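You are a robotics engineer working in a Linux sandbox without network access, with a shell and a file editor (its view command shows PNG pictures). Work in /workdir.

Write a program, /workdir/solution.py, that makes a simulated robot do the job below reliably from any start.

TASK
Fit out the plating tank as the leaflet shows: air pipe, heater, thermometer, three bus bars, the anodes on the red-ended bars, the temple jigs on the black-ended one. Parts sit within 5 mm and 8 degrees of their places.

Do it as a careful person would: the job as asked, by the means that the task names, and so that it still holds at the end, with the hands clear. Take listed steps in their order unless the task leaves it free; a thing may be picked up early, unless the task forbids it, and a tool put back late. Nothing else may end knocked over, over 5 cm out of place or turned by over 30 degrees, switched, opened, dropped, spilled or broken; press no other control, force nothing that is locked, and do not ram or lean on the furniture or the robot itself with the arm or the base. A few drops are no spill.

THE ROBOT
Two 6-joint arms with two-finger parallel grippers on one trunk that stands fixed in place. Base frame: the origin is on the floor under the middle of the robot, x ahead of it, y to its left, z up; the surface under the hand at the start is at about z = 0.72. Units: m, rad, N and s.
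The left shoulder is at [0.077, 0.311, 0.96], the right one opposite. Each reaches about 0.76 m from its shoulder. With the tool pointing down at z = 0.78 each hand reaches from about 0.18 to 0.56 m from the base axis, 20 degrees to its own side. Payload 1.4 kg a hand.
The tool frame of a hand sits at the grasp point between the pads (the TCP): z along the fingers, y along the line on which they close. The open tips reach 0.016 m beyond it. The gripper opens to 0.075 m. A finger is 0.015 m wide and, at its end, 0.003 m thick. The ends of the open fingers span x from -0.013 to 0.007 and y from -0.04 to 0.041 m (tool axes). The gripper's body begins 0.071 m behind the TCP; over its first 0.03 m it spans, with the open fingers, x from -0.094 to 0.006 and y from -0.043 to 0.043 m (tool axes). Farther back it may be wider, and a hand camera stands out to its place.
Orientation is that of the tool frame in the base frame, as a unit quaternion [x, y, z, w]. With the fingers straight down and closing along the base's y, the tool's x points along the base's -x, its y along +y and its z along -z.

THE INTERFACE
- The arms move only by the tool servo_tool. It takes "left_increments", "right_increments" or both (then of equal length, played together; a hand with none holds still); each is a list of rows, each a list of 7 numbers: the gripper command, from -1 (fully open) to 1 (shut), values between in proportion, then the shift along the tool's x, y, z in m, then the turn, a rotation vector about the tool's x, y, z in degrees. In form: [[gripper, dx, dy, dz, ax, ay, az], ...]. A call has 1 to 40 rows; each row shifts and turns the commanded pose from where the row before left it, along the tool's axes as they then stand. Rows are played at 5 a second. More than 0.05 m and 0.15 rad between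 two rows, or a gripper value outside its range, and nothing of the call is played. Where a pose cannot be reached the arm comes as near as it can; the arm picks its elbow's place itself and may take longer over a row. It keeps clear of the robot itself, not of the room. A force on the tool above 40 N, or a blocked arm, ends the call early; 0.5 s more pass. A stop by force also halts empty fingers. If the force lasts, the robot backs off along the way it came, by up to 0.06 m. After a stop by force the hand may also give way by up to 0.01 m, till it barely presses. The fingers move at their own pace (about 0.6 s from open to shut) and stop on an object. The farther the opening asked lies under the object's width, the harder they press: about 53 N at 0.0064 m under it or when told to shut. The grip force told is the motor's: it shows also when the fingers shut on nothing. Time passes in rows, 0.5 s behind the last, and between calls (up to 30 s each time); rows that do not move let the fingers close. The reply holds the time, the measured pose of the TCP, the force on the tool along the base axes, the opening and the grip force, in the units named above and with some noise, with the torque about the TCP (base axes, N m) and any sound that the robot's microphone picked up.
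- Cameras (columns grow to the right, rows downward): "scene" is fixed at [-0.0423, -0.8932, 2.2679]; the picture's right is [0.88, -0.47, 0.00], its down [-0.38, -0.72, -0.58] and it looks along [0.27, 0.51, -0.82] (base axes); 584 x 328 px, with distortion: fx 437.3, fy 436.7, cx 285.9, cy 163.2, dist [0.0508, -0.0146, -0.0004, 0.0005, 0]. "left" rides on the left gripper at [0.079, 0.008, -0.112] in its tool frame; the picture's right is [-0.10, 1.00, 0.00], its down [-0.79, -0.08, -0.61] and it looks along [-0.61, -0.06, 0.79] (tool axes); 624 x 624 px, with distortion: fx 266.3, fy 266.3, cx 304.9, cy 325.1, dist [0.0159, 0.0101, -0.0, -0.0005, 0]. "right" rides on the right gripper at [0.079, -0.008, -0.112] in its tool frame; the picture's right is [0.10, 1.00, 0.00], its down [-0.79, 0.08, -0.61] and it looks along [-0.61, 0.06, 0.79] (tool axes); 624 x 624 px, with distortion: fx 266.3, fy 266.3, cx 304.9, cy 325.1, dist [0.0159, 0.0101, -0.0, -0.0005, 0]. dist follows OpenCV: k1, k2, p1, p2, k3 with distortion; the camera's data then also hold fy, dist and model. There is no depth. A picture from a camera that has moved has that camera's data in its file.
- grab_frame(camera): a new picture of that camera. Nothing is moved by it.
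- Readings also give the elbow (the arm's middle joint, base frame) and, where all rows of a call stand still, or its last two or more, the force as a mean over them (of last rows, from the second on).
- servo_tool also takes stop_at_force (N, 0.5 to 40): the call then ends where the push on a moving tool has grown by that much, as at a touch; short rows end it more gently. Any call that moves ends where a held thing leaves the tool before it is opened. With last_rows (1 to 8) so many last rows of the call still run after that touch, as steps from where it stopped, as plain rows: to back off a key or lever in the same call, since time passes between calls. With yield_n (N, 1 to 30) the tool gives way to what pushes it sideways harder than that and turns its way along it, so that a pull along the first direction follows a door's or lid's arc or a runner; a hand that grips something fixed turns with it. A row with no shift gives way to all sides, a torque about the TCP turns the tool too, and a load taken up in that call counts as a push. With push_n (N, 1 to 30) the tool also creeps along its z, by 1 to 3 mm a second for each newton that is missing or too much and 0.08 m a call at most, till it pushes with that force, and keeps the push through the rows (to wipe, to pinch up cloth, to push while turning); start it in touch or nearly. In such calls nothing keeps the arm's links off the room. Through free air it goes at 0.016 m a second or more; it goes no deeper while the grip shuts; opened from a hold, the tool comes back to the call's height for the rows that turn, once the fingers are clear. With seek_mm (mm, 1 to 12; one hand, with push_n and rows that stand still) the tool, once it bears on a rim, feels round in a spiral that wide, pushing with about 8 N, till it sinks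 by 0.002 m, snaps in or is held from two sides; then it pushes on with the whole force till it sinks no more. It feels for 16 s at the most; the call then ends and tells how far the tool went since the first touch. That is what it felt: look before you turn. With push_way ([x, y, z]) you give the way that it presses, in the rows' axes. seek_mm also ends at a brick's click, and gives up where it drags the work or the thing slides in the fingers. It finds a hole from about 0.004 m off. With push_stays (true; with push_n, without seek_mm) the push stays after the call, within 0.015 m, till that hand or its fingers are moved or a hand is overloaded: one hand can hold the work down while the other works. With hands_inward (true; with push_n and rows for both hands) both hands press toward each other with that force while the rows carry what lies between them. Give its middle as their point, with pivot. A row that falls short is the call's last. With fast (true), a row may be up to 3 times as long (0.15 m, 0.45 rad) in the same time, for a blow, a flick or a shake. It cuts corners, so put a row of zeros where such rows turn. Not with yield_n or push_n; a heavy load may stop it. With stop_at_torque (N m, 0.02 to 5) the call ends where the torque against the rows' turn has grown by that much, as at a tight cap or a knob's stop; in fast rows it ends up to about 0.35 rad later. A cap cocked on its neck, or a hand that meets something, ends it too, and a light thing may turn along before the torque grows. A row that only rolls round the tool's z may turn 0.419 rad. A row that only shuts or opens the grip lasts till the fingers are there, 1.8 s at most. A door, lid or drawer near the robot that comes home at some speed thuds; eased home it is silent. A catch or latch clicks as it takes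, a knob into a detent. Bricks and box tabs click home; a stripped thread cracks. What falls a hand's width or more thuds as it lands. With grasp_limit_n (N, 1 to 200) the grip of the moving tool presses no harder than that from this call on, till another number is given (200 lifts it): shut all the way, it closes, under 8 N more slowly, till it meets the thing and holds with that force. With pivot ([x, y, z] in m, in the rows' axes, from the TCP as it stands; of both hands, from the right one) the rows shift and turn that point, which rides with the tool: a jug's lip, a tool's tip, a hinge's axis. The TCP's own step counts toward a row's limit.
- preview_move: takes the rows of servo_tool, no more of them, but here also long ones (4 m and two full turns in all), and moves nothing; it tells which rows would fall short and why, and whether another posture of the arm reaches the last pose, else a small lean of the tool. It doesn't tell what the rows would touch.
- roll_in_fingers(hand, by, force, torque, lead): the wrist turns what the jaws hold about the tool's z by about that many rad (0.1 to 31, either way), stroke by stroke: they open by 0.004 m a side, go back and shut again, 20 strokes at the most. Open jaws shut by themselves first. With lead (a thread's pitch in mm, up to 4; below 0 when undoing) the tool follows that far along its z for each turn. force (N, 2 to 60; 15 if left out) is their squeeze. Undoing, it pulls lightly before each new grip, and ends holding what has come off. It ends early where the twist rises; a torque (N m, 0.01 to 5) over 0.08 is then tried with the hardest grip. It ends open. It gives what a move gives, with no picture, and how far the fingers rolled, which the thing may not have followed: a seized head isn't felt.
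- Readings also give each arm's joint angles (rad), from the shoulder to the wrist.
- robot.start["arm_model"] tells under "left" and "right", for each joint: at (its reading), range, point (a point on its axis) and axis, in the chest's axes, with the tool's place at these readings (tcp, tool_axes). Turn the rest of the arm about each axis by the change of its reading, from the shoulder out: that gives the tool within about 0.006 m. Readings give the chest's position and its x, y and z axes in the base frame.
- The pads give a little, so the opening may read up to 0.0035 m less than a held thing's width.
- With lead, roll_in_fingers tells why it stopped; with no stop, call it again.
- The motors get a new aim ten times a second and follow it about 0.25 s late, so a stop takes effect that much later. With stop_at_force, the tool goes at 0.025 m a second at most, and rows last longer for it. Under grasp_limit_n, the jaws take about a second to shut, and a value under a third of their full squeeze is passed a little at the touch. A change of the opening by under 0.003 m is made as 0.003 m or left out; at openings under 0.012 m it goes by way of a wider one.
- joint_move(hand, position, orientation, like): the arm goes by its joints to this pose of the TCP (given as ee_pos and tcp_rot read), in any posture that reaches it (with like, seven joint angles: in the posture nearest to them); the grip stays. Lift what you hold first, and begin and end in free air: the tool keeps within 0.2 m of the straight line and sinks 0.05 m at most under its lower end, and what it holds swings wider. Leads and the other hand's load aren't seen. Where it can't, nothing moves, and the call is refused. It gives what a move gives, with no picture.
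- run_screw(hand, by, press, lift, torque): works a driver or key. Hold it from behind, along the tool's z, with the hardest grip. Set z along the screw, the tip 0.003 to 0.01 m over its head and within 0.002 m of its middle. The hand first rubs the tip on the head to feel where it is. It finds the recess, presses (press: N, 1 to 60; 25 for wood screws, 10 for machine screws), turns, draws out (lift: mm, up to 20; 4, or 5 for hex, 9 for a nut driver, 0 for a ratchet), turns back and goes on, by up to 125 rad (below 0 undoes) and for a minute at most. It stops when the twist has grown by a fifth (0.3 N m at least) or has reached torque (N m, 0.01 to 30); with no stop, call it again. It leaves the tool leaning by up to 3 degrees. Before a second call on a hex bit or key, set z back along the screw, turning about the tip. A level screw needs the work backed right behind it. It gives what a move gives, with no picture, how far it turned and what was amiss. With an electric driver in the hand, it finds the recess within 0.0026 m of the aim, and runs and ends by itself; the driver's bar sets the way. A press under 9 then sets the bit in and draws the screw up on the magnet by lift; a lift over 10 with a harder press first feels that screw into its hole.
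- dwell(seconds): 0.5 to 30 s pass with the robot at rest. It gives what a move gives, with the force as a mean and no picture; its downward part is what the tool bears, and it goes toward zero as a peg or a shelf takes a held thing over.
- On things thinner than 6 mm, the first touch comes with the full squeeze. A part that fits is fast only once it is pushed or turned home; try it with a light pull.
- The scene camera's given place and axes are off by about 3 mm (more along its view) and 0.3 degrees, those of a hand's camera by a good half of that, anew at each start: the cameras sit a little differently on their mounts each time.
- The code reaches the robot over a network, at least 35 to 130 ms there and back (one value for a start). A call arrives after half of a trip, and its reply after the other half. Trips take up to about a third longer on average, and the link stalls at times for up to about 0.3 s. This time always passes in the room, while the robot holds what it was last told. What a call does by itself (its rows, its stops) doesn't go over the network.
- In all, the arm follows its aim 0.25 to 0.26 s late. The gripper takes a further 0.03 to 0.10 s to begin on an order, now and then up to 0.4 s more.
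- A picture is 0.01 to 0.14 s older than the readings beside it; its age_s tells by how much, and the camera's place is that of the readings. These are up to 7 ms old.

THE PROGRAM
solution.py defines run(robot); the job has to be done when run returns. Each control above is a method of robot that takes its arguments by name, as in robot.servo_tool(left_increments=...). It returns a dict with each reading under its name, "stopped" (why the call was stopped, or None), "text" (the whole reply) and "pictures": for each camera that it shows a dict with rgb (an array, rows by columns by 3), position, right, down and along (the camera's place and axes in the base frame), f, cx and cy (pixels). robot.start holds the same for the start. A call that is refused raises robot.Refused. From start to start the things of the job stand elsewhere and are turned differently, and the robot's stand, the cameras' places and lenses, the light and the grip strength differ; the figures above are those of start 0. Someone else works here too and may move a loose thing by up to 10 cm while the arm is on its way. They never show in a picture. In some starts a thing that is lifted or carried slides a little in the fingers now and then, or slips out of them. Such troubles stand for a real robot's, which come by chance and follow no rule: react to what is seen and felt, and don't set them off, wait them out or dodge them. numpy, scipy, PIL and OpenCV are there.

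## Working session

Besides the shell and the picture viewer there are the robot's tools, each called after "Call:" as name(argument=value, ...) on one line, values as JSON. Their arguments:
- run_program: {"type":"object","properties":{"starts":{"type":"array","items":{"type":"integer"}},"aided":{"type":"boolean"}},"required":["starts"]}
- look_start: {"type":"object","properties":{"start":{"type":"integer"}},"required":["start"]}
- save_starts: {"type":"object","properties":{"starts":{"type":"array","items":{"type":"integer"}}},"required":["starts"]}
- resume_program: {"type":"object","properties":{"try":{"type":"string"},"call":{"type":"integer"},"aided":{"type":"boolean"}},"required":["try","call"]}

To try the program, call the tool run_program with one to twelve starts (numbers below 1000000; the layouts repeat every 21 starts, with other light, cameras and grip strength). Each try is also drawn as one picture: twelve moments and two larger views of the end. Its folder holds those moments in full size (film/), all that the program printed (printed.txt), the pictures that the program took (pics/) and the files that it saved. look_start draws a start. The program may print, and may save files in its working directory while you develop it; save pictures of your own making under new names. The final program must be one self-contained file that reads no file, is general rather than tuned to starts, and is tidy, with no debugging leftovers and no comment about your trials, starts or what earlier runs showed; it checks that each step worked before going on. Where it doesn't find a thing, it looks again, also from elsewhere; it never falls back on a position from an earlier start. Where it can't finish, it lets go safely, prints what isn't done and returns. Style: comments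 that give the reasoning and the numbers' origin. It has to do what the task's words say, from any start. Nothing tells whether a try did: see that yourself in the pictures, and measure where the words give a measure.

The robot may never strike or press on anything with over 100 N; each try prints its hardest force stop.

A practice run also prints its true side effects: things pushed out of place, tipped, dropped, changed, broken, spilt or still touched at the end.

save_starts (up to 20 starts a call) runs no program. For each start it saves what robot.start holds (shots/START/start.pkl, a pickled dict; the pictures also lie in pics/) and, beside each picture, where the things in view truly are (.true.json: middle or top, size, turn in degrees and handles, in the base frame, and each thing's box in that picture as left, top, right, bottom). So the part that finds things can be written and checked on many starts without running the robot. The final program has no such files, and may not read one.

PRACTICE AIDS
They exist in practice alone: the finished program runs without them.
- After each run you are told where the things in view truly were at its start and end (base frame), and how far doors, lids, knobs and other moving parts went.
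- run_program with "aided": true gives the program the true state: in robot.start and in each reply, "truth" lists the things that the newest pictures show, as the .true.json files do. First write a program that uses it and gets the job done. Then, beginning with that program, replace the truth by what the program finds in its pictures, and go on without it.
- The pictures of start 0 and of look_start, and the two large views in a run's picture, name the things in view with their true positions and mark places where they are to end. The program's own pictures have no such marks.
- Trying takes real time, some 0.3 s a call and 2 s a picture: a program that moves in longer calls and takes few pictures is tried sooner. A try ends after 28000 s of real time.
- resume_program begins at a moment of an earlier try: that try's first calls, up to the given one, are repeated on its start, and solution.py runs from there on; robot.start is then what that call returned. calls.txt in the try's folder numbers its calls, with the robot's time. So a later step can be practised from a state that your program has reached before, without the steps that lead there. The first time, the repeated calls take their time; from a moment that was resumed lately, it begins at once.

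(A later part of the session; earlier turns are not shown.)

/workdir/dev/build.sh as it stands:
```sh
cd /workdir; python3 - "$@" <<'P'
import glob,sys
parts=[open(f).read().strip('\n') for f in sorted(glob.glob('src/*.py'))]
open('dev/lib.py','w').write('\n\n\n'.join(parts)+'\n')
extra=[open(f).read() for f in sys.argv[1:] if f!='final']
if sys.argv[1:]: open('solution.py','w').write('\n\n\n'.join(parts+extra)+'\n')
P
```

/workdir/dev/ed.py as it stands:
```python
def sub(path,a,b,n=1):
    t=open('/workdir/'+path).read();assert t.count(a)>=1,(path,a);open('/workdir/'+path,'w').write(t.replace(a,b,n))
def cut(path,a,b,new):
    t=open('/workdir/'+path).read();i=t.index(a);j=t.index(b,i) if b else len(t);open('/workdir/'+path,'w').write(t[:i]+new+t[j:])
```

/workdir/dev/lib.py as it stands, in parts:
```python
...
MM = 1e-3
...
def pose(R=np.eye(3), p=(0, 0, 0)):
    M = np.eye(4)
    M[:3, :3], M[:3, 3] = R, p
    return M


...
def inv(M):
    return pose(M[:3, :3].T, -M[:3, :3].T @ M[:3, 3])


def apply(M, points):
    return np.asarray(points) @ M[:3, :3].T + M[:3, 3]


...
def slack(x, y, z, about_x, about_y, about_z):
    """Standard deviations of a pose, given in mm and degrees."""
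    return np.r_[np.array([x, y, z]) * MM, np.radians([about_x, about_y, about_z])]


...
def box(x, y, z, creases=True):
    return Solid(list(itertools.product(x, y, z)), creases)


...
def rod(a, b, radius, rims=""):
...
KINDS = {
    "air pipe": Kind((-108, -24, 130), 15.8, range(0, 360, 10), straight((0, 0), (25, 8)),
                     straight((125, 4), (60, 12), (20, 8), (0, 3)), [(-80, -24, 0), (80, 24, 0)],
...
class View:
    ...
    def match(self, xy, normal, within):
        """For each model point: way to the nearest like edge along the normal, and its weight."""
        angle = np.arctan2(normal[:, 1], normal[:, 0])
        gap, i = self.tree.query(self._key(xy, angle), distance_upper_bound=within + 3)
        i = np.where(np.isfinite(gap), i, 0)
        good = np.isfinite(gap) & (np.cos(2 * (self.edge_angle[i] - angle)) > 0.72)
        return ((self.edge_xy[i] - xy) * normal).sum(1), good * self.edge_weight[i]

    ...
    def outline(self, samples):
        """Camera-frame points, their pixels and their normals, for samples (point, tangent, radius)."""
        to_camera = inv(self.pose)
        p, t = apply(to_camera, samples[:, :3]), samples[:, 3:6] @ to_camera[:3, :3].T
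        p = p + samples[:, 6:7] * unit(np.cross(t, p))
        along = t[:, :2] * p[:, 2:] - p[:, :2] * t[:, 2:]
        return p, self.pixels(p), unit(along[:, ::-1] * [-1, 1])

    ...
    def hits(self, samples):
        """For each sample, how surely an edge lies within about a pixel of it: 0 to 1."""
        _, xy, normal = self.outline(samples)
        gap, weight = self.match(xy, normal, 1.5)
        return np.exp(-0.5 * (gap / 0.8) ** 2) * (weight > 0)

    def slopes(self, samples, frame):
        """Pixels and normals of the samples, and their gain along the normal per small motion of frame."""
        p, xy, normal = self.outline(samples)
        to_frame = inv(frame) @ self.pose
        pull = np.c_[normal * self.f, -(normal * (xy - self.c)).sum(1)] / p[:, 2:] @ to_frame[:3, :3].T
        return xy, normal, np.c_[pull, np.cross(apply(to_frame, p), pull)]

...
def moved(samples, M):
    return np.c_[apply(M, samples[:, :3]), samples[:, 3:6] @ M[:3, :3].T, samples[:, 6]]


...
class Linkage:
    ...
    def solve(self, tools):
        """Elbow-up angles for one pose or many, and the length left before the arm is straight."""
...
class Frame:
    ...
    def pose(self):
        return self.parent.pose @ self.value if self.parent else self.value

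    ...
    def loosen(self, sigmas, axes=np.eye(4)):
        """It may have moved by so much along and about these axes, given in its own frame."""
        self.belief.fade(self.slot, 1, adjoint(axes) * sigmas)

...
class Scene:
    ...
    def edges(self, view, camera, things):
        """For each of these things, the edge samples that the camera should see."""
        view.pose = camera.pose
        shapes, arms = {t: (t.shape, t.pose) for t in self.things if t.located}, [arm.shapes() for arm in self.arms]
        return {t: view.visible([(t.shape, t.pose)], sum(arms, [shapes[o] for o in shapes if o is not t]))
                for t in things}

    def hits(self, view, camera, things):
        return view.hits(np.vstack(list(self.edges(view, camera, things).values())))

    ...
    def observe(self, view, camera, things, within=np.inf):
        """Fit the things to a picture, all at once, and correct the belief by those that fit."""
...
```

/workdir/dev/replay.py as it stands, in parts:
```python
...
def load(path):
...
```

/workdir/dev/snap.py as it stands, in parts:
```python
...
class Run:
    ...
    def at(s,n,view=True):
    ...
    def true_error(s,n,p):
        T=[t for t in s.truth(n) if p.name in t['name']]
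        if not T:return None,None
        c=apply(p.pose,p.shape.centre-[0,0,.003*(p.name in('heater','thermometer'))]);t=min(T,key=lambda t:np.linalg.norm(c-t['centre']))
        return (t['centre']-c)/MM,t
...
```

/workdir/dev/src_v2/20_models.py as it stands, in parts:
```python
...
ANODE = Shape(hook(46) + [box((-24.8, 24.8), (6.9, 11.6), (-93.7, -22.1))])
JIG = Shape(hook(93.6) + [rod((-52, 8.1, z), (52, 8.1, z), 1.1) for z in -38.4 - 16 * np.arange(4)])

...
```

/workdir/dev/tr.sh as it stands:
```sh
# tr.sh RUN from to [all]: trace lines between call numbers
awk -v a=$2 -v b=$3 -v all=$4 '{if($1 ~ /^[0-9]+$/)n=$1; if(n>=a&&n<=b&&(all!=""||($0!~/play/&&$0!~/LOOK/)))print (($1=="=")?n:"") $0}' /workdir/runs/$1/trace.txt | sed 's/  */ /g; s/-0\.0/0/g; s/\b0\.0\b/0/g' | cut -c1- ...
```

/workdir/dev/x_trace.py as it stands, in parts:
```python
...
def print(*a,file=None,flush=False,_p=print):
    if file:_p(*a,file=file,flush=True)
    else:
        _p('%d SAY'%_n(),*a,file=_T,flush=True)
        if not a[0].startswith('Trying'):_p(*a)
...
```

View /workdir/v/a.png

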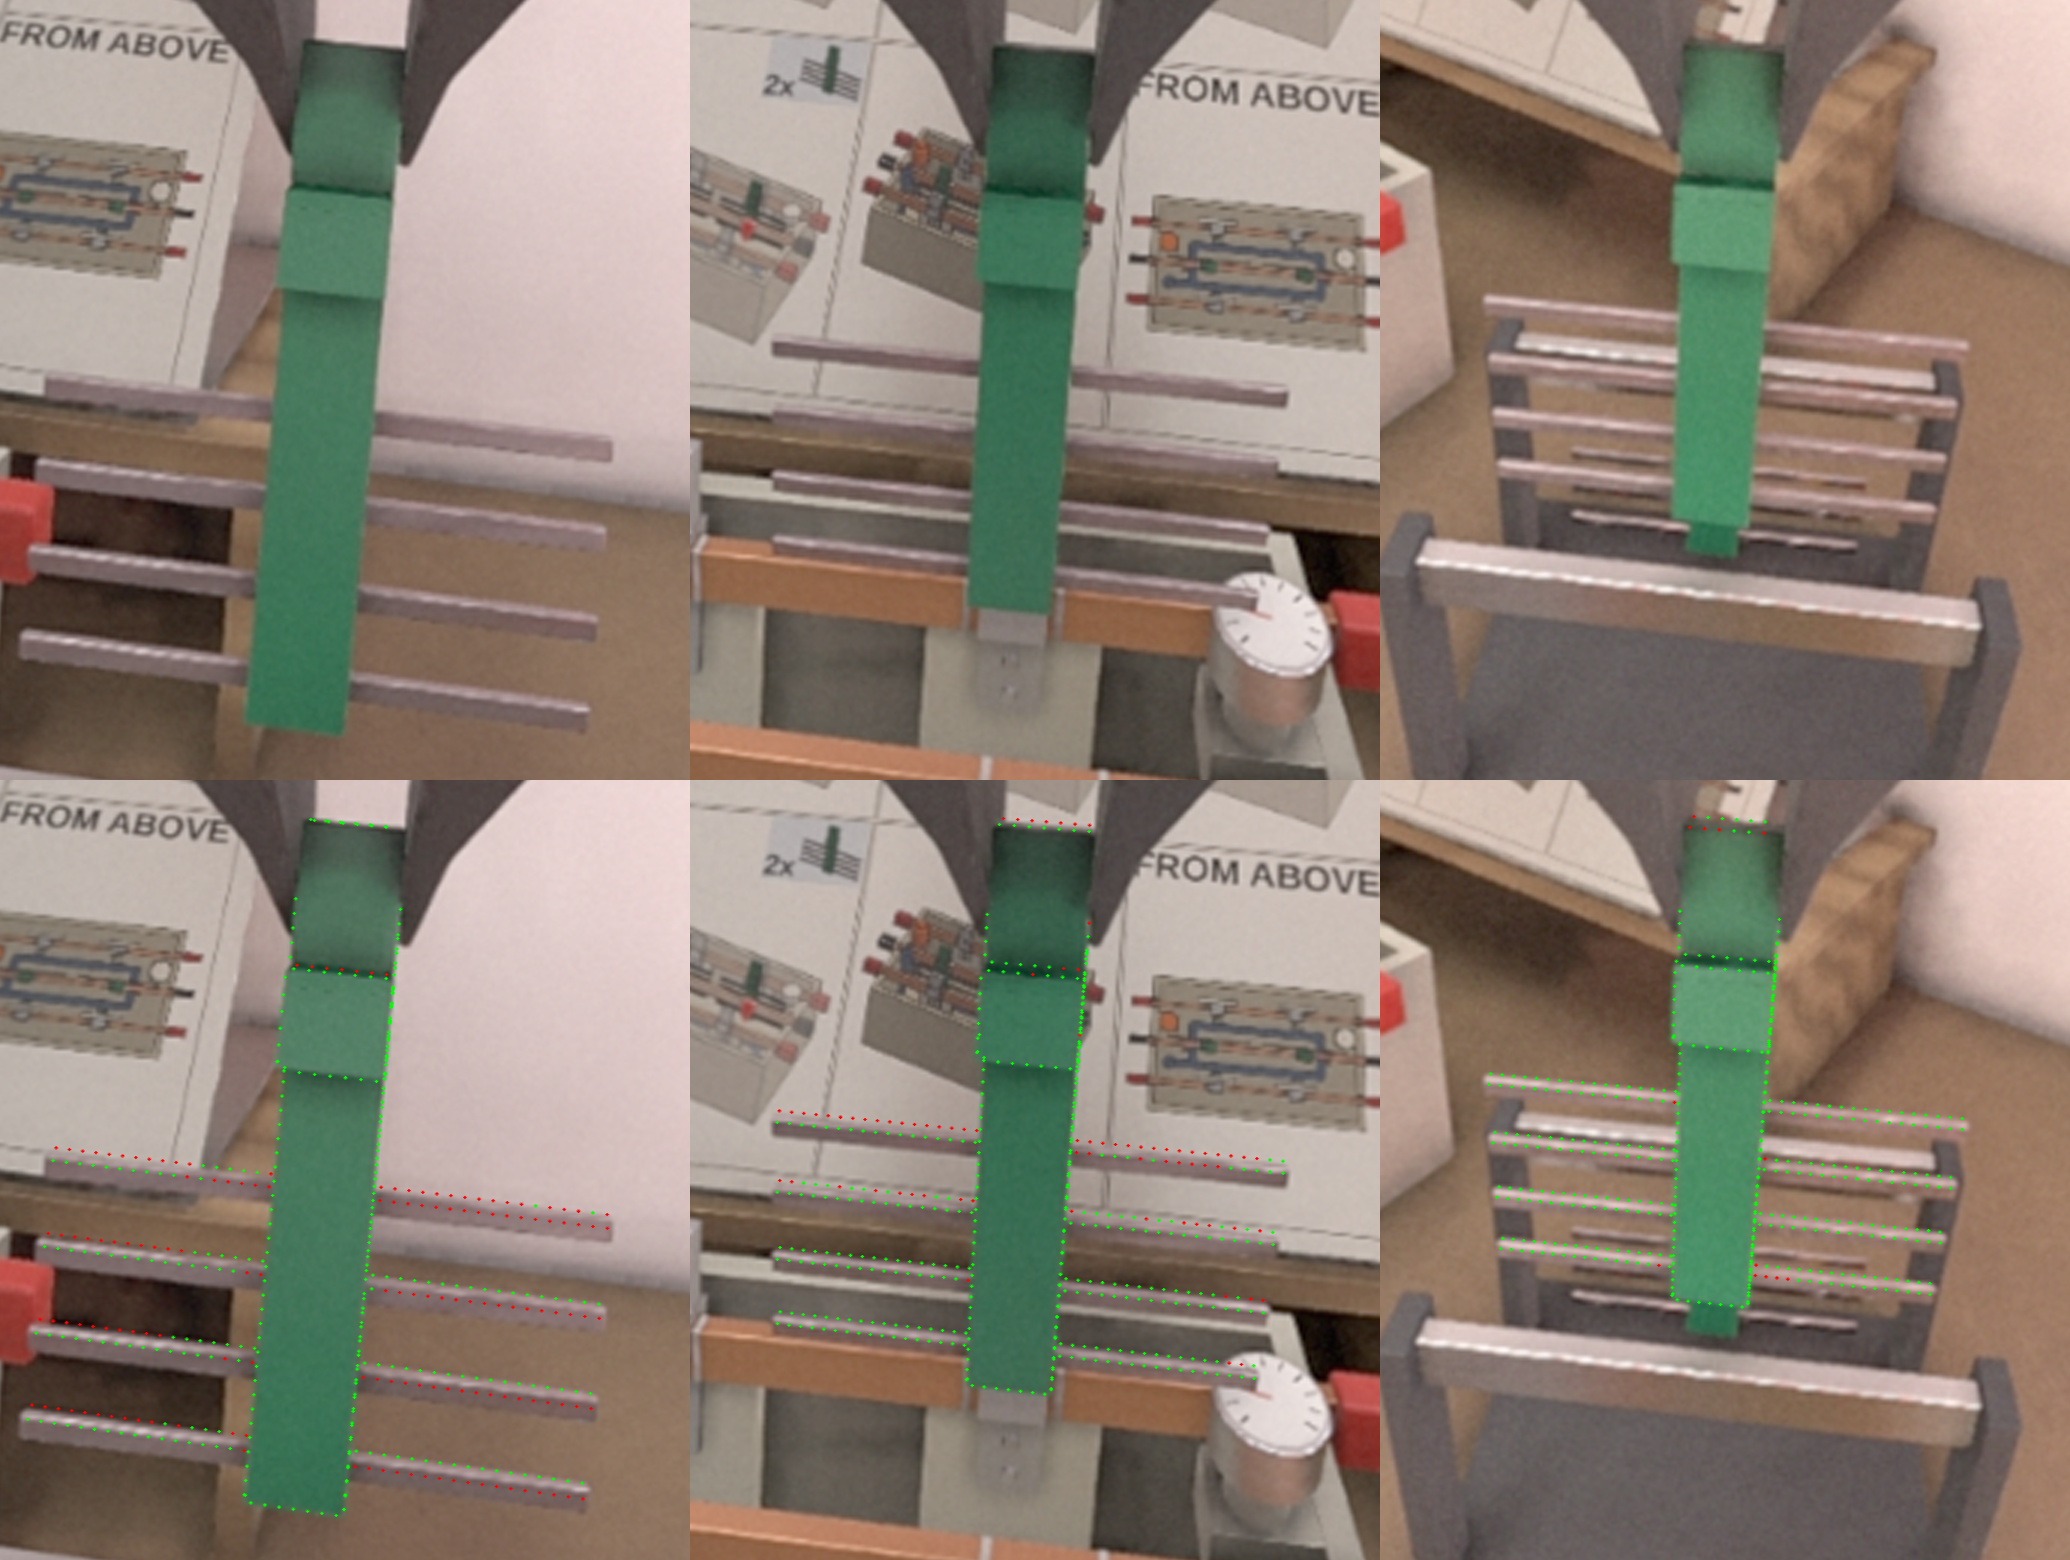

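```bash
cd /workdir && python3 - <<'P'
import sys;sys.path.insert(0,'dev')
from ed import *
sub('src/20_models.py','[rod((-52, 8.1, z), (52, 8.1, z), 1.1) for z in -38.4 - 16 * np.arange(4)]','[box((-52, 52), (6.9, 8.9), (z - 2, z + 2)) for z in (-40, -56, -72, -88)]')
P
bash dev/build.sh; cat > dev/t32.py <<'P'
# per-edge apparent offsets; usage: t32.py out.pkl run..
from snap import *
import collections
acc=collections.defaultdict(lambda:[np.zeros((3,3)),np.zeros(3),0,0])
for run in sys.argv[2:]:
    R=Run(run);ns=sorted(R.snaps)[4:]
    for n in ns[::2]:
        j,arm=R.at(n);S=j.scene;v=j.view
        if arm.held and arm.opening>2:
            e,t=R.true_error(n,arm.held)
            if e is None or np.linalg.norm(e)>3.5:continue
            arm.held.loosen(slack(1,.5,1,1,1,1))
        for t in S.things:
            if t.located and t.name=='jig' and t is not arm.held:t.loosen(t.kind.play)
        S.observe(v,arm.camera,[t for t in S.things if t.located])
        for t,smp in S.edges(v,arm.camera,[t for t in S.things if t.located]).items():
            if len(smp)<40 or v.hits(smp).mean()<.55:continue
            xy,nn,J=v.slopes(smp,t.pose);gap,w=v.match(xy,nn,2.5);loc=moved(smp,inv(t.pose))
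            for s,g,k,Jr in zip(loc,gap,w,J[:,:3]*MM):
                tan=s[3:6];ax=np.abs(tan).argmax()
                if abs(tan[ax])<.9999:key=(t.name,'c',round(s[2]/MM,1),0,0) if abs(tan[2])<1e-6 and t.name in('heater','thermometer','air pipe') else None
                else:
                    p=np.delete(s[:3]/MM,ax).round(1);key=(t.name,'xyz'[ax],p[0]+0.,p[1]+0.,abs(round(s[6]/MM,1)))
                if key is None:continue
                a=acc[key];gain=np.linalg.norm(Jr);a[2]+=1
                if k>0 and abs(g)<3:
                    ww=k/(1+(g/1.0)**2)/(1+(.3*gain)**2/.25)
                    if key[4]:Jr=np.array([gain*np.sign(nn[0]@nn[0])*np.sign(Jr@(t.pose[:3,:3].T@(v.pose[:3,:3]@(v.outline(moved(s[None],t.pose))[0][0]-apply(inv(v.pose)@t.pose,s[:3]))))),0,0])
                    a[0]+=ww*np.outer(Jr,Jr);a[1]+=ww*Jr*g;a[3]+=abs(g)<1
pickle.dump(dict(acc),open(sys.argv[1],'wb'))
P
export OMP_NUM_THREADS=1; (time python3 dev/t32.py m/e1.pkl 018_start0 018_start4 018_start5) 2>&1 | grep -v "^$" | head & python3 dev/t32.py m/e2.pkl 018_start8 018_start10 018_start12; wait
cat > dev/t33.py <<'P'
import pickle,numpy as np,sys
A={}
for f in ('m/e1.pkl','m/e2.pkl'):
    for k,a in pickle.load(open(f,'rb')).items():
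        A[k]=[x+y for x,y in zip(A[k],a)] if k in A else a
last=None
for k in sorted(A):
    H,b,n,h=A[k]
    if n<400 or (sys.argv[1:] and k[0] not in sys.argv[1:]):continue
    d=np.linalg.solve(H+np.eye(3)*(0.03*np.trace(H)+1e-6),b)
    if k[1]!='c' and not k[4]:d=np.delete(d,'xyz'.index(k[1]))
    if k[0]!=last:print('\n'+k[0],end=': ');last=k[0]
    if np.abs(d).max()>.17 or h/n<.45:print('%s(%g %g%s) n%d h%.2f d%s'%(k[1],k[2],k[3],' r%g'%k[4] if k[4] else '',n,h/n,np.round(d,1)+0.),end='; ')
P
python3 dev/t33.py
```

```text
real	1m18.931s
user	1m16.849s
sys	0m1.245s

air pipe: c(118.8 0) n2289 h0.66 d[ 0.   0.  -0.3]; 
anode: x(-6.9 -13.8) n3817 h0.80 d[-0.2  0.3]; x(2.8 27.8) n4258 h0.74 d[ 0.3 -0.1]; x(6.9 -22.1) n3758 h0.75 d[ 0.3 -0.2]; x(11.6 -22.1) n2181 h0.26 d[ 0.3 -0.2]; y(24.8 -93.7) n453 h0.83 d[0.1 0.2]; z(-8.9 -6.9) n3841 h0.85 d[-0.2 -0.1]; z(-8.9 -4) n671 h0.76 d[-0.1 -0.4]; z(-8.9 4) n4893 h0.74 d[ 0.  -0.2]; 
anode stand: x(-59.7 0) n3238 h0.70 d[-0.1  0.7]; x(-42.7 119.7) n579 h0.77 d[-0.2  0.1]; x(-32 117.5) n4562 h0.86 d[-0.1  0.3]; x(32 117.5) n5857 h0.92 d[ 0.  -0.2]; x(38 117.5) n5697 h0.86 d[0.  0.2]; y(-81.8 119.7) n1104 h0.95 d[-0.2 -0.3]; y(-74.5 11.5) n730 h0.82 d[0.1 0.5]; y(-74.5 119.7) n1209 h0.61 d[0.2 0.4]; y(81.8 11.5) n544 h0.59 d[0.1 0.2]; y(82 0) n1847 h0.49 d[-0.3  0.3]; z(-81.8 -42.7) n3340 h0.96 d[-0.2  0.2]; z(-81.8 27.3) n3149 h0.95 d[-0.1  0.2]; z(-74.5 -42.7) n3405 h0.60 d[ 0.3 -0.4]; z(-74.5 -38) n492 h0.56 d[0.3 0.2]; z(-74.5 27.3) n3101 h0.56 d[ 0.4 -0.4]; z(-74.5 32) n621 h0.57 d[0.4 0.2]; 
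bar rest: x(43.7 0) n1119 h0.72 d[ 0.1 -0.4]; y(-104 17.9) n1447 h0.85 d[-0.3 -0.1]; y(-96 12.3) n679 h0.58 d[ 0.2 -0.4]; y(-96 17.9) n1500 h0.97 d[ 0.  -0.2]; y(104 17.9) n487 h0.91 d[ 0.  -0.2]; 
bus bar: x(5.6 -9.3) n471 h0.88 d[0.1 0.4]; x(5.6 9.3) n7249 h0.91 d[-0.1  0.2]; y(-136 7.7) n709 h0.84 d[0.3 0.2]; y(-136 9.3) n2084 h0.42 d[ 0.3 -0.1]; y(159.3 9.3) n1375 h0.61 d[ 0.2 -0.1]; z(-136 -2.9) n1424 h0.73 d[0.2 0. ]; z(-136 2.9) n470 h0.95 d[0.2 0. ]; z(-136 5.6) n1200 h0.56 d[-0.2  0.2]; z(136 -5.6) n1426 h0.63 d[0.  0.2]; z(136 -2.9) n697 h0.59 d[-0.3  0. ]; z(159.3 5.6) n784 h0.91 d[ 0.1 -0.2]; 
heater: c(0 0) n670 h0.80 d[-0.2  0.   0.1]; z(0 0 r5.8) n6467 h0.82 d[0.2 0.  0. ]; 
heater holder: x(15.8 82.1) n748 h0.92 d[0.1 0.2]; y(-54.8 11.6) n509 h0.79 d[ 0.  -0.2]; y(54.8 0) n1076 h0.82 d[-0.1  0.3]; y(54.8 11.6) n746 h0.85 d[ 0.2 -0.3]; z(-54.8 -15.8) n1672 h0.80 d[-0.1  0.2]; z(-54.8 15.8) n1553 h0.93 d[ 0.  -0.3]; z(-47.3 15.8) n1171 h0.84 d[-0.5  0.3]; z(47.3 15.8) n1150 h0.79 d[ 0.2 -0.1]; 
jig: x(-6.9 -13.8) n936 h0.83 d[-0.1  0.2]; x(-2.8 3) n1099 h0.56 d[0.2 0. ]; x(-2.8 27.8) n1142 h0.79 d[-0.1  0.2]; x(6.9 -86) n3422 h0.89 d[-0.2  0. ]; x(6.9 -70) n3561 h0.87 d[-0.2 -0.1]; x(6.9 -38) n4047 h0.78 d[-0.3  0. ]; z(-52 6.9) n463 h0.52 d[0.  0.4]; z(-8.9 2.8) n867 h0.88 d[ 0.2 -0.1]; 
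jig stand: x(-59.7 0) n1742 h0.50 d[-0.1  0.6]; x(-32 117.5) n2402 h0.88 d[-0.2  0.4]; x(27.3 119.7) n467 h0.84 d[-0.2  0.1]; x(32 117.5) n3065 h0.92 d[ 0.  -0.2]; y(-74 0) n565 h0.46 d[0.3 0.8]; y(-73.8 119.7) n907 h0.93 d[0.  0.2]; y(-66.5 119.7) n881 h0.74 d[-0.1 -0.2]; y(66.5 119.7) n517 h0.66 d[0.1 0.3]; y(73.8 119.7) n472 h0.93 d[-0.1 -0.2]; y(74 11.5) n731 h0.82 d[-0.2 -0.2]; z(66.5 -42.7) n1399 h0.89 d[-0.2 -0.3]; z(66.5 -27.3) n1208 h0.93 d[-0.2 -0.2]; z(66.5 27.3) n1496 h0.78 d[-0.1 -0.3]; z(73.8 -42.7) n1210 h1.00 d[0.1 0.2]; z(73.8 27.3) n1593 h0.97 d[0.  0.2]; 
tank: x(-75 7.8) n4113 h0.64 d[ 0.  -0.5]; x(-37.3 17.7) n701 h0.99 d[0.1 0.2]; x(-33.8 17.7) n719 h0.99 d[-0.1  0.2]; x(-30.3 12.8) n702 h0.40 d[ 0.1 -0.5]; x(-5.6 118) n1002 h0.89 d[ 0.2 -0.1]; x(15 118) n2179 h0.82 d[-0.1 -0.2]; x(30.3 12.8) n540 h0.73 d[-0.1 -0.2]; x(33.8 17.7) n1018 h0.91 d[-0.1  0.3]; x(37.3 17.7) n1041 h0.90 d[-0.3  0.2]; x(42.4 118) n557 h0.92 d[ 0.2 -0.1]; x(75 118) n17894 h0.97 d[-0.1 -0.2]; y(-133 0) n1988 h0.64 d[0.2 0.3]; y(-133 118) n8028 h0.94 d[-0.2  0. ]; y(-125 7.8) n4647 h0.88 d[ 0.  -0.2]; y(-99 118) n1049 h0.57 d[-0.1  0.3]; y(-93.2 17.7) n556 h0.96 d[0.2 0.7]; y(99 118) n1190 h0.73 d[ 0.1 -0.3]; y(133 0) n1750 h0.60 d[-0.2  0.8]; z(-125 -75) n2554 h0.65 d[-0.3 -0.1]; z(-125 15) n426 h0.68 d[0.2 0.1]; z(-125 75) n3788 h0.74 d[-0.1  0.2]; z(99 36.8) n575 h0.88 d[ 0.  -0.2]; z(133 83) n1886 h0.99 d[0.1 0.2]; 
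thermometer: 
```

```bash
cd /workdir && t(){ echo "-- $1"; bash dev/tr.sh 018_start$1 $2 $3 | sed 's/ sd\[[^]]*\]//' | cut -c1-140; }; t 2 360 400; t 7 745 800; t 4 815 885; t 10 290 320; t 12 215 245; t 12 1090 1135
```

```text
-- 2
361 PICK bus bar right az 180 tilt 28 lean 10
364 = bus bar 0.93 grip[1.2 -2.1 183.6][0.2 -0.1 -0.3] true[1.2 1.5 -0.1] tilt 0
367 = bus bar 0.90 grip[0.1 -5.0 38.9][-0.1 0 -0.3] true[1.1 1.4 -0.2] tilt 0
377 = bus bar 0.79 grip[-3.8 -0.2 -0.9][5.0 -0.3 0.1] true[2.0 5.4 0] tilt 0
385 = bus bar 0.76 grip[-0.2 0.1 -1.4][-0.4 0.2 0.5] true[0.7 6.2 -0.5] tilt 5
394 = bus bar 0.84 grip[6.0 0.2 -0.9][-0.2 0.3 0.4] true[0.7 0.3 -0.1] tilt 5
394 SAY Trying again: the bus bar has slid in the fingers.
-- 7
745 = anode 0.80 seat[0.4 1.3 -0.1][0.6 0.5 0.7] grip[0.8 0.2 -1.0][-0.1 0.1 -0.1] true[0.9 -1.3 0.1] tilt 1
753 = anode 0.80 seat[0.6 -1.4 2.4][-5.4 0.4 0.5] grip[1.5 0 33.0][6.2 -0.2 0] true[3.8 -0.6 -2.2] tilt 5
756 PICK anode right az 90 tilt 52 lean 4
760 = anode 0.78 grip[-3.8 -7.9 64.4][0.7 0 1.1] true[2.6 -0.3 -1.7] tilt 5
763 = anode 0.81 grip[-0.7 -3.8 40.6][-0.1 -0.4 -0.1] true[2.5 -0.2 -1.6] tilt 5
773 = anode 0.55 grip[-0.1 0.4 0.1][0.5 0.4 -0.5] true[2.5 -0.1 -1.6] tilt 5
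777 = anode 0.83 grip[-0.5 1.1 0.9][10.0 0.5 0.1] true[8.7 0.4 -1.6] tilt 5
777 SAY Trying again: the anode has slid in the fingers.
789 PUT anode tank u -50 v 48 lean 0
792 = anode 0.62 seat[0.8 3.3 116.0][5.3 0 -0.6] grip[-0.2 -2.6 2.3][3.2 -0.2 0.8] true[1.2 -0.1 1.6] tilt 9
792 SAY Trying again: the anode has slid in the fingers.
792 PUT anode tank u -50 v 48 lean 4
795 = anode 0.71 seat[2.5 -10.0 115.1][6.4 -1.3 0.7] grip[-0.3 -0.3 0.3][-0.8 0.1 -0.1] true[0.9 -0.6 -0.5] tilt 6
-- 4
816 = anode 0.59 seat[-0.9 0.7 23.6][-0.3 0.1 -0.2] grip[0.5 -3.3 -1.2][0.3 0.3 0.1] true[2.7 -3.2 -0.6] tilt 2
827 = anode 0.59 seat[2.5 8.5 16.6][3.1 -2.0 0.8] grip[0.6 -3.2 -1.3][0.3 0.3 0] true[2.6 -2.7 0.2] tilt 2
841 SAY Trying again: the anode is held up on its way in.
841 PUT anode tank u 49 v -48 lean 4
844 = anode 0.74 seat[-2.5 -7.4 117.3][3.0 0.9 -0.3] grip[0.6 -3.2 -1.3][0.4 0.3 0] true[2.7 -3.0 -0.5] tilt 2
850 = anode 0.71 seat[-0.1 -5.2 108.4][3.3 0.5 -0.3] grip[0.7 -3.3 -1.3][0.4 0.2 0.1] true[2.7 -3.2 -0.6] tilt 2
859 = anode 0.50 seat[2.8 2.8 43.9][-0.3 0 -0.2] grip[0.7 -3.3 -1.3][0.4 0.2 0] true[2.2 -3.3 0.1] tilt 2
866 = anode 0.70 seat[-1.0 1.5 23.1][-9.3 0.3 0.1] grip[0.7 -3.2 -2.7][8.7 0.4 0] true[7.1 -3.9 -1.2] tilt 3
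877 SAY Trying again: the anode has slid in the fingers.
877 PUT anode tank u 49 v -48 lean 0
880 = anode 0.72 seat[-2.0 1.5 111.7][4.3 1.3 -0.1] grip[0.7 -6.4 -1.8][2.6 0.2 -0.2] true[0.2 -2.8 0] tilt 5
880 SAY Trying again: the anode has slid in the fingers.
880 PUT anode tank u 49 v -48 lean 4
883 = anode 0.75 seat[-0.7 -9.0 117.2][3.4 0.7 -1.0] grip[0.7 -6.2 -1.8][2.3 0.2 0] true[0.4 -3.3 -0.4] tilt 4
-- 10
295 = bus bar 0.75 grip[0.3 -1.1 0.3][0.5 0.3 0.3] true[1.7 0.8 0] tilt 0
303 = bus bar 0.79 grip[2.1 -0.5 -0.8][-0.4 0.3 -0.2] true[1.8 0.8 0.3] tilt 0
311 = bus bar 0.78 grip[1.4 -0.4 10.6][1.1 -1.2 0] true[2.0 0.1 0.2] tilt 1
311 SAY Trying again: the bus bar has slid in the fingers.
-- 12
221 = thermometer 0.64 grip[0.2 -0.1 -0.3][1.0 0.8 0.5] true[-0.3 0.2 1.6] tilt 0
238 = thermometer 0.69 grip[-0.7 1.4 13.5][-1.1 -2.0 0.8] true[1.7 0.5 1.1] tilt 2
238 SAY Trying again: the thermometer has slid in the fingers.
243 PUT thermometer heater holder u 25 v 0 lean 0
-- 12
1128 = anode 0.71 grip[-0.9 -4.9 -1.4][-5.0 0.1 0.4] true[1.6 -0.5 -0.1] tilt 2
1128 SAY Trying again: the anode has slid in the fingers.
1130 PUT anode tank u 49 v -49 lean 8
1133 = anode 0.73 seat[0.4 -18.7 117.6][7.0 0.6 -1.3] grip[-1.0 -4.9 -1.2][-5.0 0 0.7] true[1.7 -0.2 0] tilt 6
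```

```bash
cd /workdir && t(){ echo "-- $1"; bash dev/tr.sh 018_start$1 $2 $3 all | grep -v LOOK | sed 's/ sd\[[^]]*\]//; s/play1 at//; s/ grip\[.*\] true/ true/' | cut -c1-120; }; t 12 53 60; t 0 143 159; t 2 94 103; t 7 1396 1408; t 7 1536 1542; t 4 816 827
```

```text
-- 12
54 = air pipe 0.84 seat[-0.6 -1.3 139.4][-0.1 0.1 -0.1] true[1.2 0.5 -0.7] tilt 0
 55 r  [524 27 992] miss [-1.7 0 -1.4] [-0.1 0.4 0] trim [0.6 -0.2 -0.6] F [3 2 2] w 14.7 
 56 r  [525 28 993] miss [-0.7 0.5 2.5] [0 0.2 0] trim [1.6 0 0] F [-8 -6 -3] w 14.7 
 57 r  [526 28 991] miss [0 0.2 3.6] [0 0.2 0] trim [2.1 -0.2 -1.0] F [0 0 2] w 14.7 
 58 r  [527 29 994] miss [1.2 1.8 2.8] [0.3 -0.4 0.1] trim [0.6 -0.2 -0.6] F [-9 -7 -3] w 14.7 
60 = air pipe 0.84 seat[-3.1 2.3 134.2][0.3 0.5 0] true[1.2 0.4 -0.6] tilt 1
60 SAY Trying again: the air pipe is held up on its way in.
60 PUT air pipe tank u 0 v 0 lean 0
-- 0
 143 l  [573 71 966] miss [-0.7 3.8 -0.9] [0.6 0.2 0.4] trim [-0.5 0.3 -0.7] F [6 -2 3] w 22.7 
 144 l  [573 69 965] miss [-0.4 1.9 0.4] [0.5 0 0.2] trim [-0.1 -0.9 -0.3] F [5 -2 2] w 22.7 
 145 l  [573 68 963] miss [0.1 1.1 1.1] [0.4 -0.1 0.3] trim [0.1 -2.0 -0.5] F [3 -0 3] w 22.7 
 146 l  [573 67 962] miss [0 0.1 1.7] [0.3 -0.2 0.3] trim [0 -2.7 -0.9] F [2 1 1] w 22.7 
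148 = heater 0.75 seat[-0.2 0.6 108.9][0.3 0.3 0.1] true[0.8 0.1 -0.1] tilt 1
 149 l  [572 66 958] miss [-0.6 -0.5 1.5] [0.4 -0.1 0.3] trim [-0.2 -3.0 -1.1] F [-5 4 -0] w 22.7 
 150 l  [573 67 955] miss [0 -0.3 1.7] [0.4 -0.1 0.6] trim [0 -3.1 -1.7] F [-1 2 1] w 22.7 
 151 l  [573 66 952] miss [-0.6 -0.8 1.1] [0.4 0 0.6] trim [-0.1 -3.2 -2.3] F [2 1 2] w 22.7 
 152 l  [572 66 948] miss [-0.8 -0.4 0.8] [0.4 0.1 0.6] trim [0.1 -3.2 -2.8] F [0 0 2] w 22.7 
 153 l  [574 66 946] miss [0.6 -1.2 1.6] [0.4 -0.1 0.6] trim [0.5 -3.3 -3.1] F [1 0 2] w 22.7 
 154 l  [573 64 944] miss [-0.8 -1.5 -1.6] [0.4 -0.1 0] trim [0.1 -3.2 -2.8] F [-8 4 -1] w 22.7 
156 = heater 0.76 seat[1.9 0.2 92.4][0.1 0.7 0.6] true[1.4 0 -0.5] tilt 1
 157 l  [574 64 951] miss [0.7 -2.0 1.9] [0.4 -0.5 0.3] trim [0.4 -3.2 -1.7] F [-5 4 -2] w 22.7 
 158 l  [573 66 952] miss [-0.3 -0.7 -2.8] [0.2 0 0.1] trim [-0.2 -2.6 -2.5] F [-4 2 -4] w 22.7 
 159 l  [574 66 959] miss [-0.4 -1.8 -1.7] [0.3 0.1 0] trim [-0.1 -2.5 -1.4] F [-3 2 -4] w 22.7 
159 SAY Trying again: the heater is held up on its way in.
159 PUT heater tank u -111 v 26 lean 0
-- 2
 94 r  [531 18 927] miss [0.6 1.0 0.1] [0.2 0.2 0.2] trim [-0.9 -0.8 0.3] F [0 -0 -4] w 31.6 
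 95 r  [531 17 935] miss [0.2 0.7 0.8] [0.2 0.1 0.1] trim [-1.1 -1.2 0.3] F [0 -0 -4] w 31.6 
95 PICK heater right az 110 tilt 46 lean 0
 96 r play13 at [368 240 947] miss [-1.3 1.9 1.9] [0.3 -0.1 0.2] trim [0 0 0] F [-6 -11 -2] w 39.8 
98 = heater 0.75 true[0.4 1.0 -1.0] tilt 0
 99 r  [368 232 892] miss [-1.9 -3.3 -6.0] [-1.7 0.8 -0.2] trim [0 0 0] F [4 8 -2] w 39.8 
101 = heater 0.75 true[0.6 1.6 -0.2] tilt 0
 102 r  [374 243 902] miss [2.4 6.2 8.1] [1.7 -0.6 0.1] trim [0 -0.3 0.7] F [-6 -10 0] w 39.8 
 103 r  [374 245 906] miss [0.1 2.4 3.8] [0.4 -0.3 0.3] trim [0 0 0] F [-5 -10 -1] w 39.8 
103 SAY Trying again: something is in the fingers' way.
-- 7
 1396 r  [595 -23 874] miss [0.5 0.1 0.7] [-0.4 0.5 -0.2] trim [1.6 2.1 -0.2] F [1 -0 2] w 16.8 
 1397 r  [595 -22 870] miss [0.1 1.3 -0.6] [-0.4 0.6 -0.1] trim [1.6 2.2 -0.5] F [-4 -2 2] w 16.8 
 1398 r  [595 -22 869] miss [0.5 1.2 1.4] [-0.4 0.5 -0.2] trim [1.8 1.9 -0.2] F [-1 -1 2] w 16.8 
1400 = jig 0.54 seat[-1.0 0.8 0.3][-0.4 -0.4 -0.2] true[-0.6 -0.1 -0.2] tilt 1
 1401 r  [596 -20 872] miss [0.5 2.3 2.9] [-0.2 0.3 0.2] trim [1.8 1.9 -0.2] F [-9 -7 0] w 16.8 
 1402 r play2 at [596 -20 872] miss [0.5 2.2 3.1] [-0.2 0.3 0.2] trim [1.8 1.9 -0.2] F [0 -1 -0] w 33.9 
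 1403 r  [598 -17 883] miss [2.5 2.8 2.2] [0.2 -0.2 0.1] trim [1.6 1.1 -1.4] F [-1 -2 -3] w 33.9 
 1404 r  [598 -18 890] miss [2.1 1.6 -0.3] [0.1 -0.1 0.2] trim [0.6 -0.1 -2.3] F [1 -1 -4] w 33.9 
 1405 r  [597 -20 899] miss [1.0 0.3 -0.4] [0.1 -0.1 0.1] trim [-0.2 -0.7 -2.2] F [0 1 -4] w 33.9 
 1406 r  [596 -20 908] miss [0.1 0.3 -0.5] [0.1 -0.1 0.1] trim [-0.6 -0.9 -2.0] F [2 2 -3] w 33.9 
1408 = jig 0.63 seat[-3.0 0.6 0.1][-1.1 0 -0.1] true[-0.8 -0.4 0] tilt 3
-- 7
1537 = jig 0.66 seat[11.6 1.7 128.7][-0.4 -0.4 -0.3] true[-1.7 -0.7 0.4] tilt 1
 1538 r  [589 -36 992] miss [-1.3 -1.4 2.0] [-0.4 0.6 -0.2] trim [0.5 0.3 -1.0] F [2 0 3] w 17.2 
 1539 r  [590 -35 990] miss [-0.2 -0.6 2.6] [-0.3 0.5 -0.3] trim [1.3 1.1 -1.7] F [0 -1 2] w 17.2 
 1540 r  [590 -35 992] miss [0.3 0.3 1.6] [0.1 -0.1 0.1] trim [0 0 0] F [-7 -6 -4] w 17.2 
1542 = jig 0.62 seat[10.5 1.8 125.1][-0.5 -0.3 -0.3] true[-1.9 -0.9 0] tilt 0
1542 SAY Trying again: the jig is held up on its way in.
1542 PUT jig tank u -60 v -1 lean 0
-- 4
816 = anode 0.59 seat[-0.9 0.7 23.6][-0.3 0.1 -0.2] true[2.7 -3.2 -0.6] tilt 2
 817 l  [512 -108 885] miss [0.3 -0.2 -0.5] [0.2 0.5 -0.2] trim [2.7 -0.2 2.4] F [-3 4 0] w 17.5 
 818 l  [512 -109 882] miss [0.2 -0.8 -0.2] [0.1 0.5 -0.2] trim [2.7 -0.2 2.6] F [-0 0 2] w 17.5 
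 819 l  [512 -108 879] miss [0.4 -0.6 -0.5] [0 0.3 -0.2] trim [2.7 0.1 2.7] F [1 -1 1] w 17.5 
 820 l  [513 -110 879] miss [1.6 -1.9 2.3] [-0.4 -0.1 -0.1] trim [2.6 0.4 2.9] F [1 -3 3] w 17.5 
 821 l  [517 -110 879] miss [5.3 -2.3 5.3] [-1.0 -1.3 0.4] trim [2.0 1.2 2.0] F [4 -6 3] w 17.5 
 822 l  [518 -110 879] miss [6.3 -2.7 5.5] [-1.5 -2.1 0.6] trim [0.8 2.3 0.8] F [7 -8 2] w 17.5 
 823 l  [518 -110 879] miss [6.0 -2.5 5.5] [-1.8 -2.3 0.7] trim [-0.4 3.5 -0.4] F [7 -8 3] w 17.5 
 824 l  [518 -110 879] miss [5.8 -2.1 5.2] [-2.0 -2.4 0.6] trim [-1.6 4.7 -1.6] F [6 -8 2] w 17.5 
 825 l  [520 -110 881] miss [2.3 0.1 2.4] [-0.2 -0.2 0.2] trim [2.7 0.1 2.7] F [-6 8 -2] w 17.5 
827 = anode 0.59 seat[2.5 8.5 16.6][3.1 -2.0 0.8] true[2.6 -2.7 0.2] tilt 2
```

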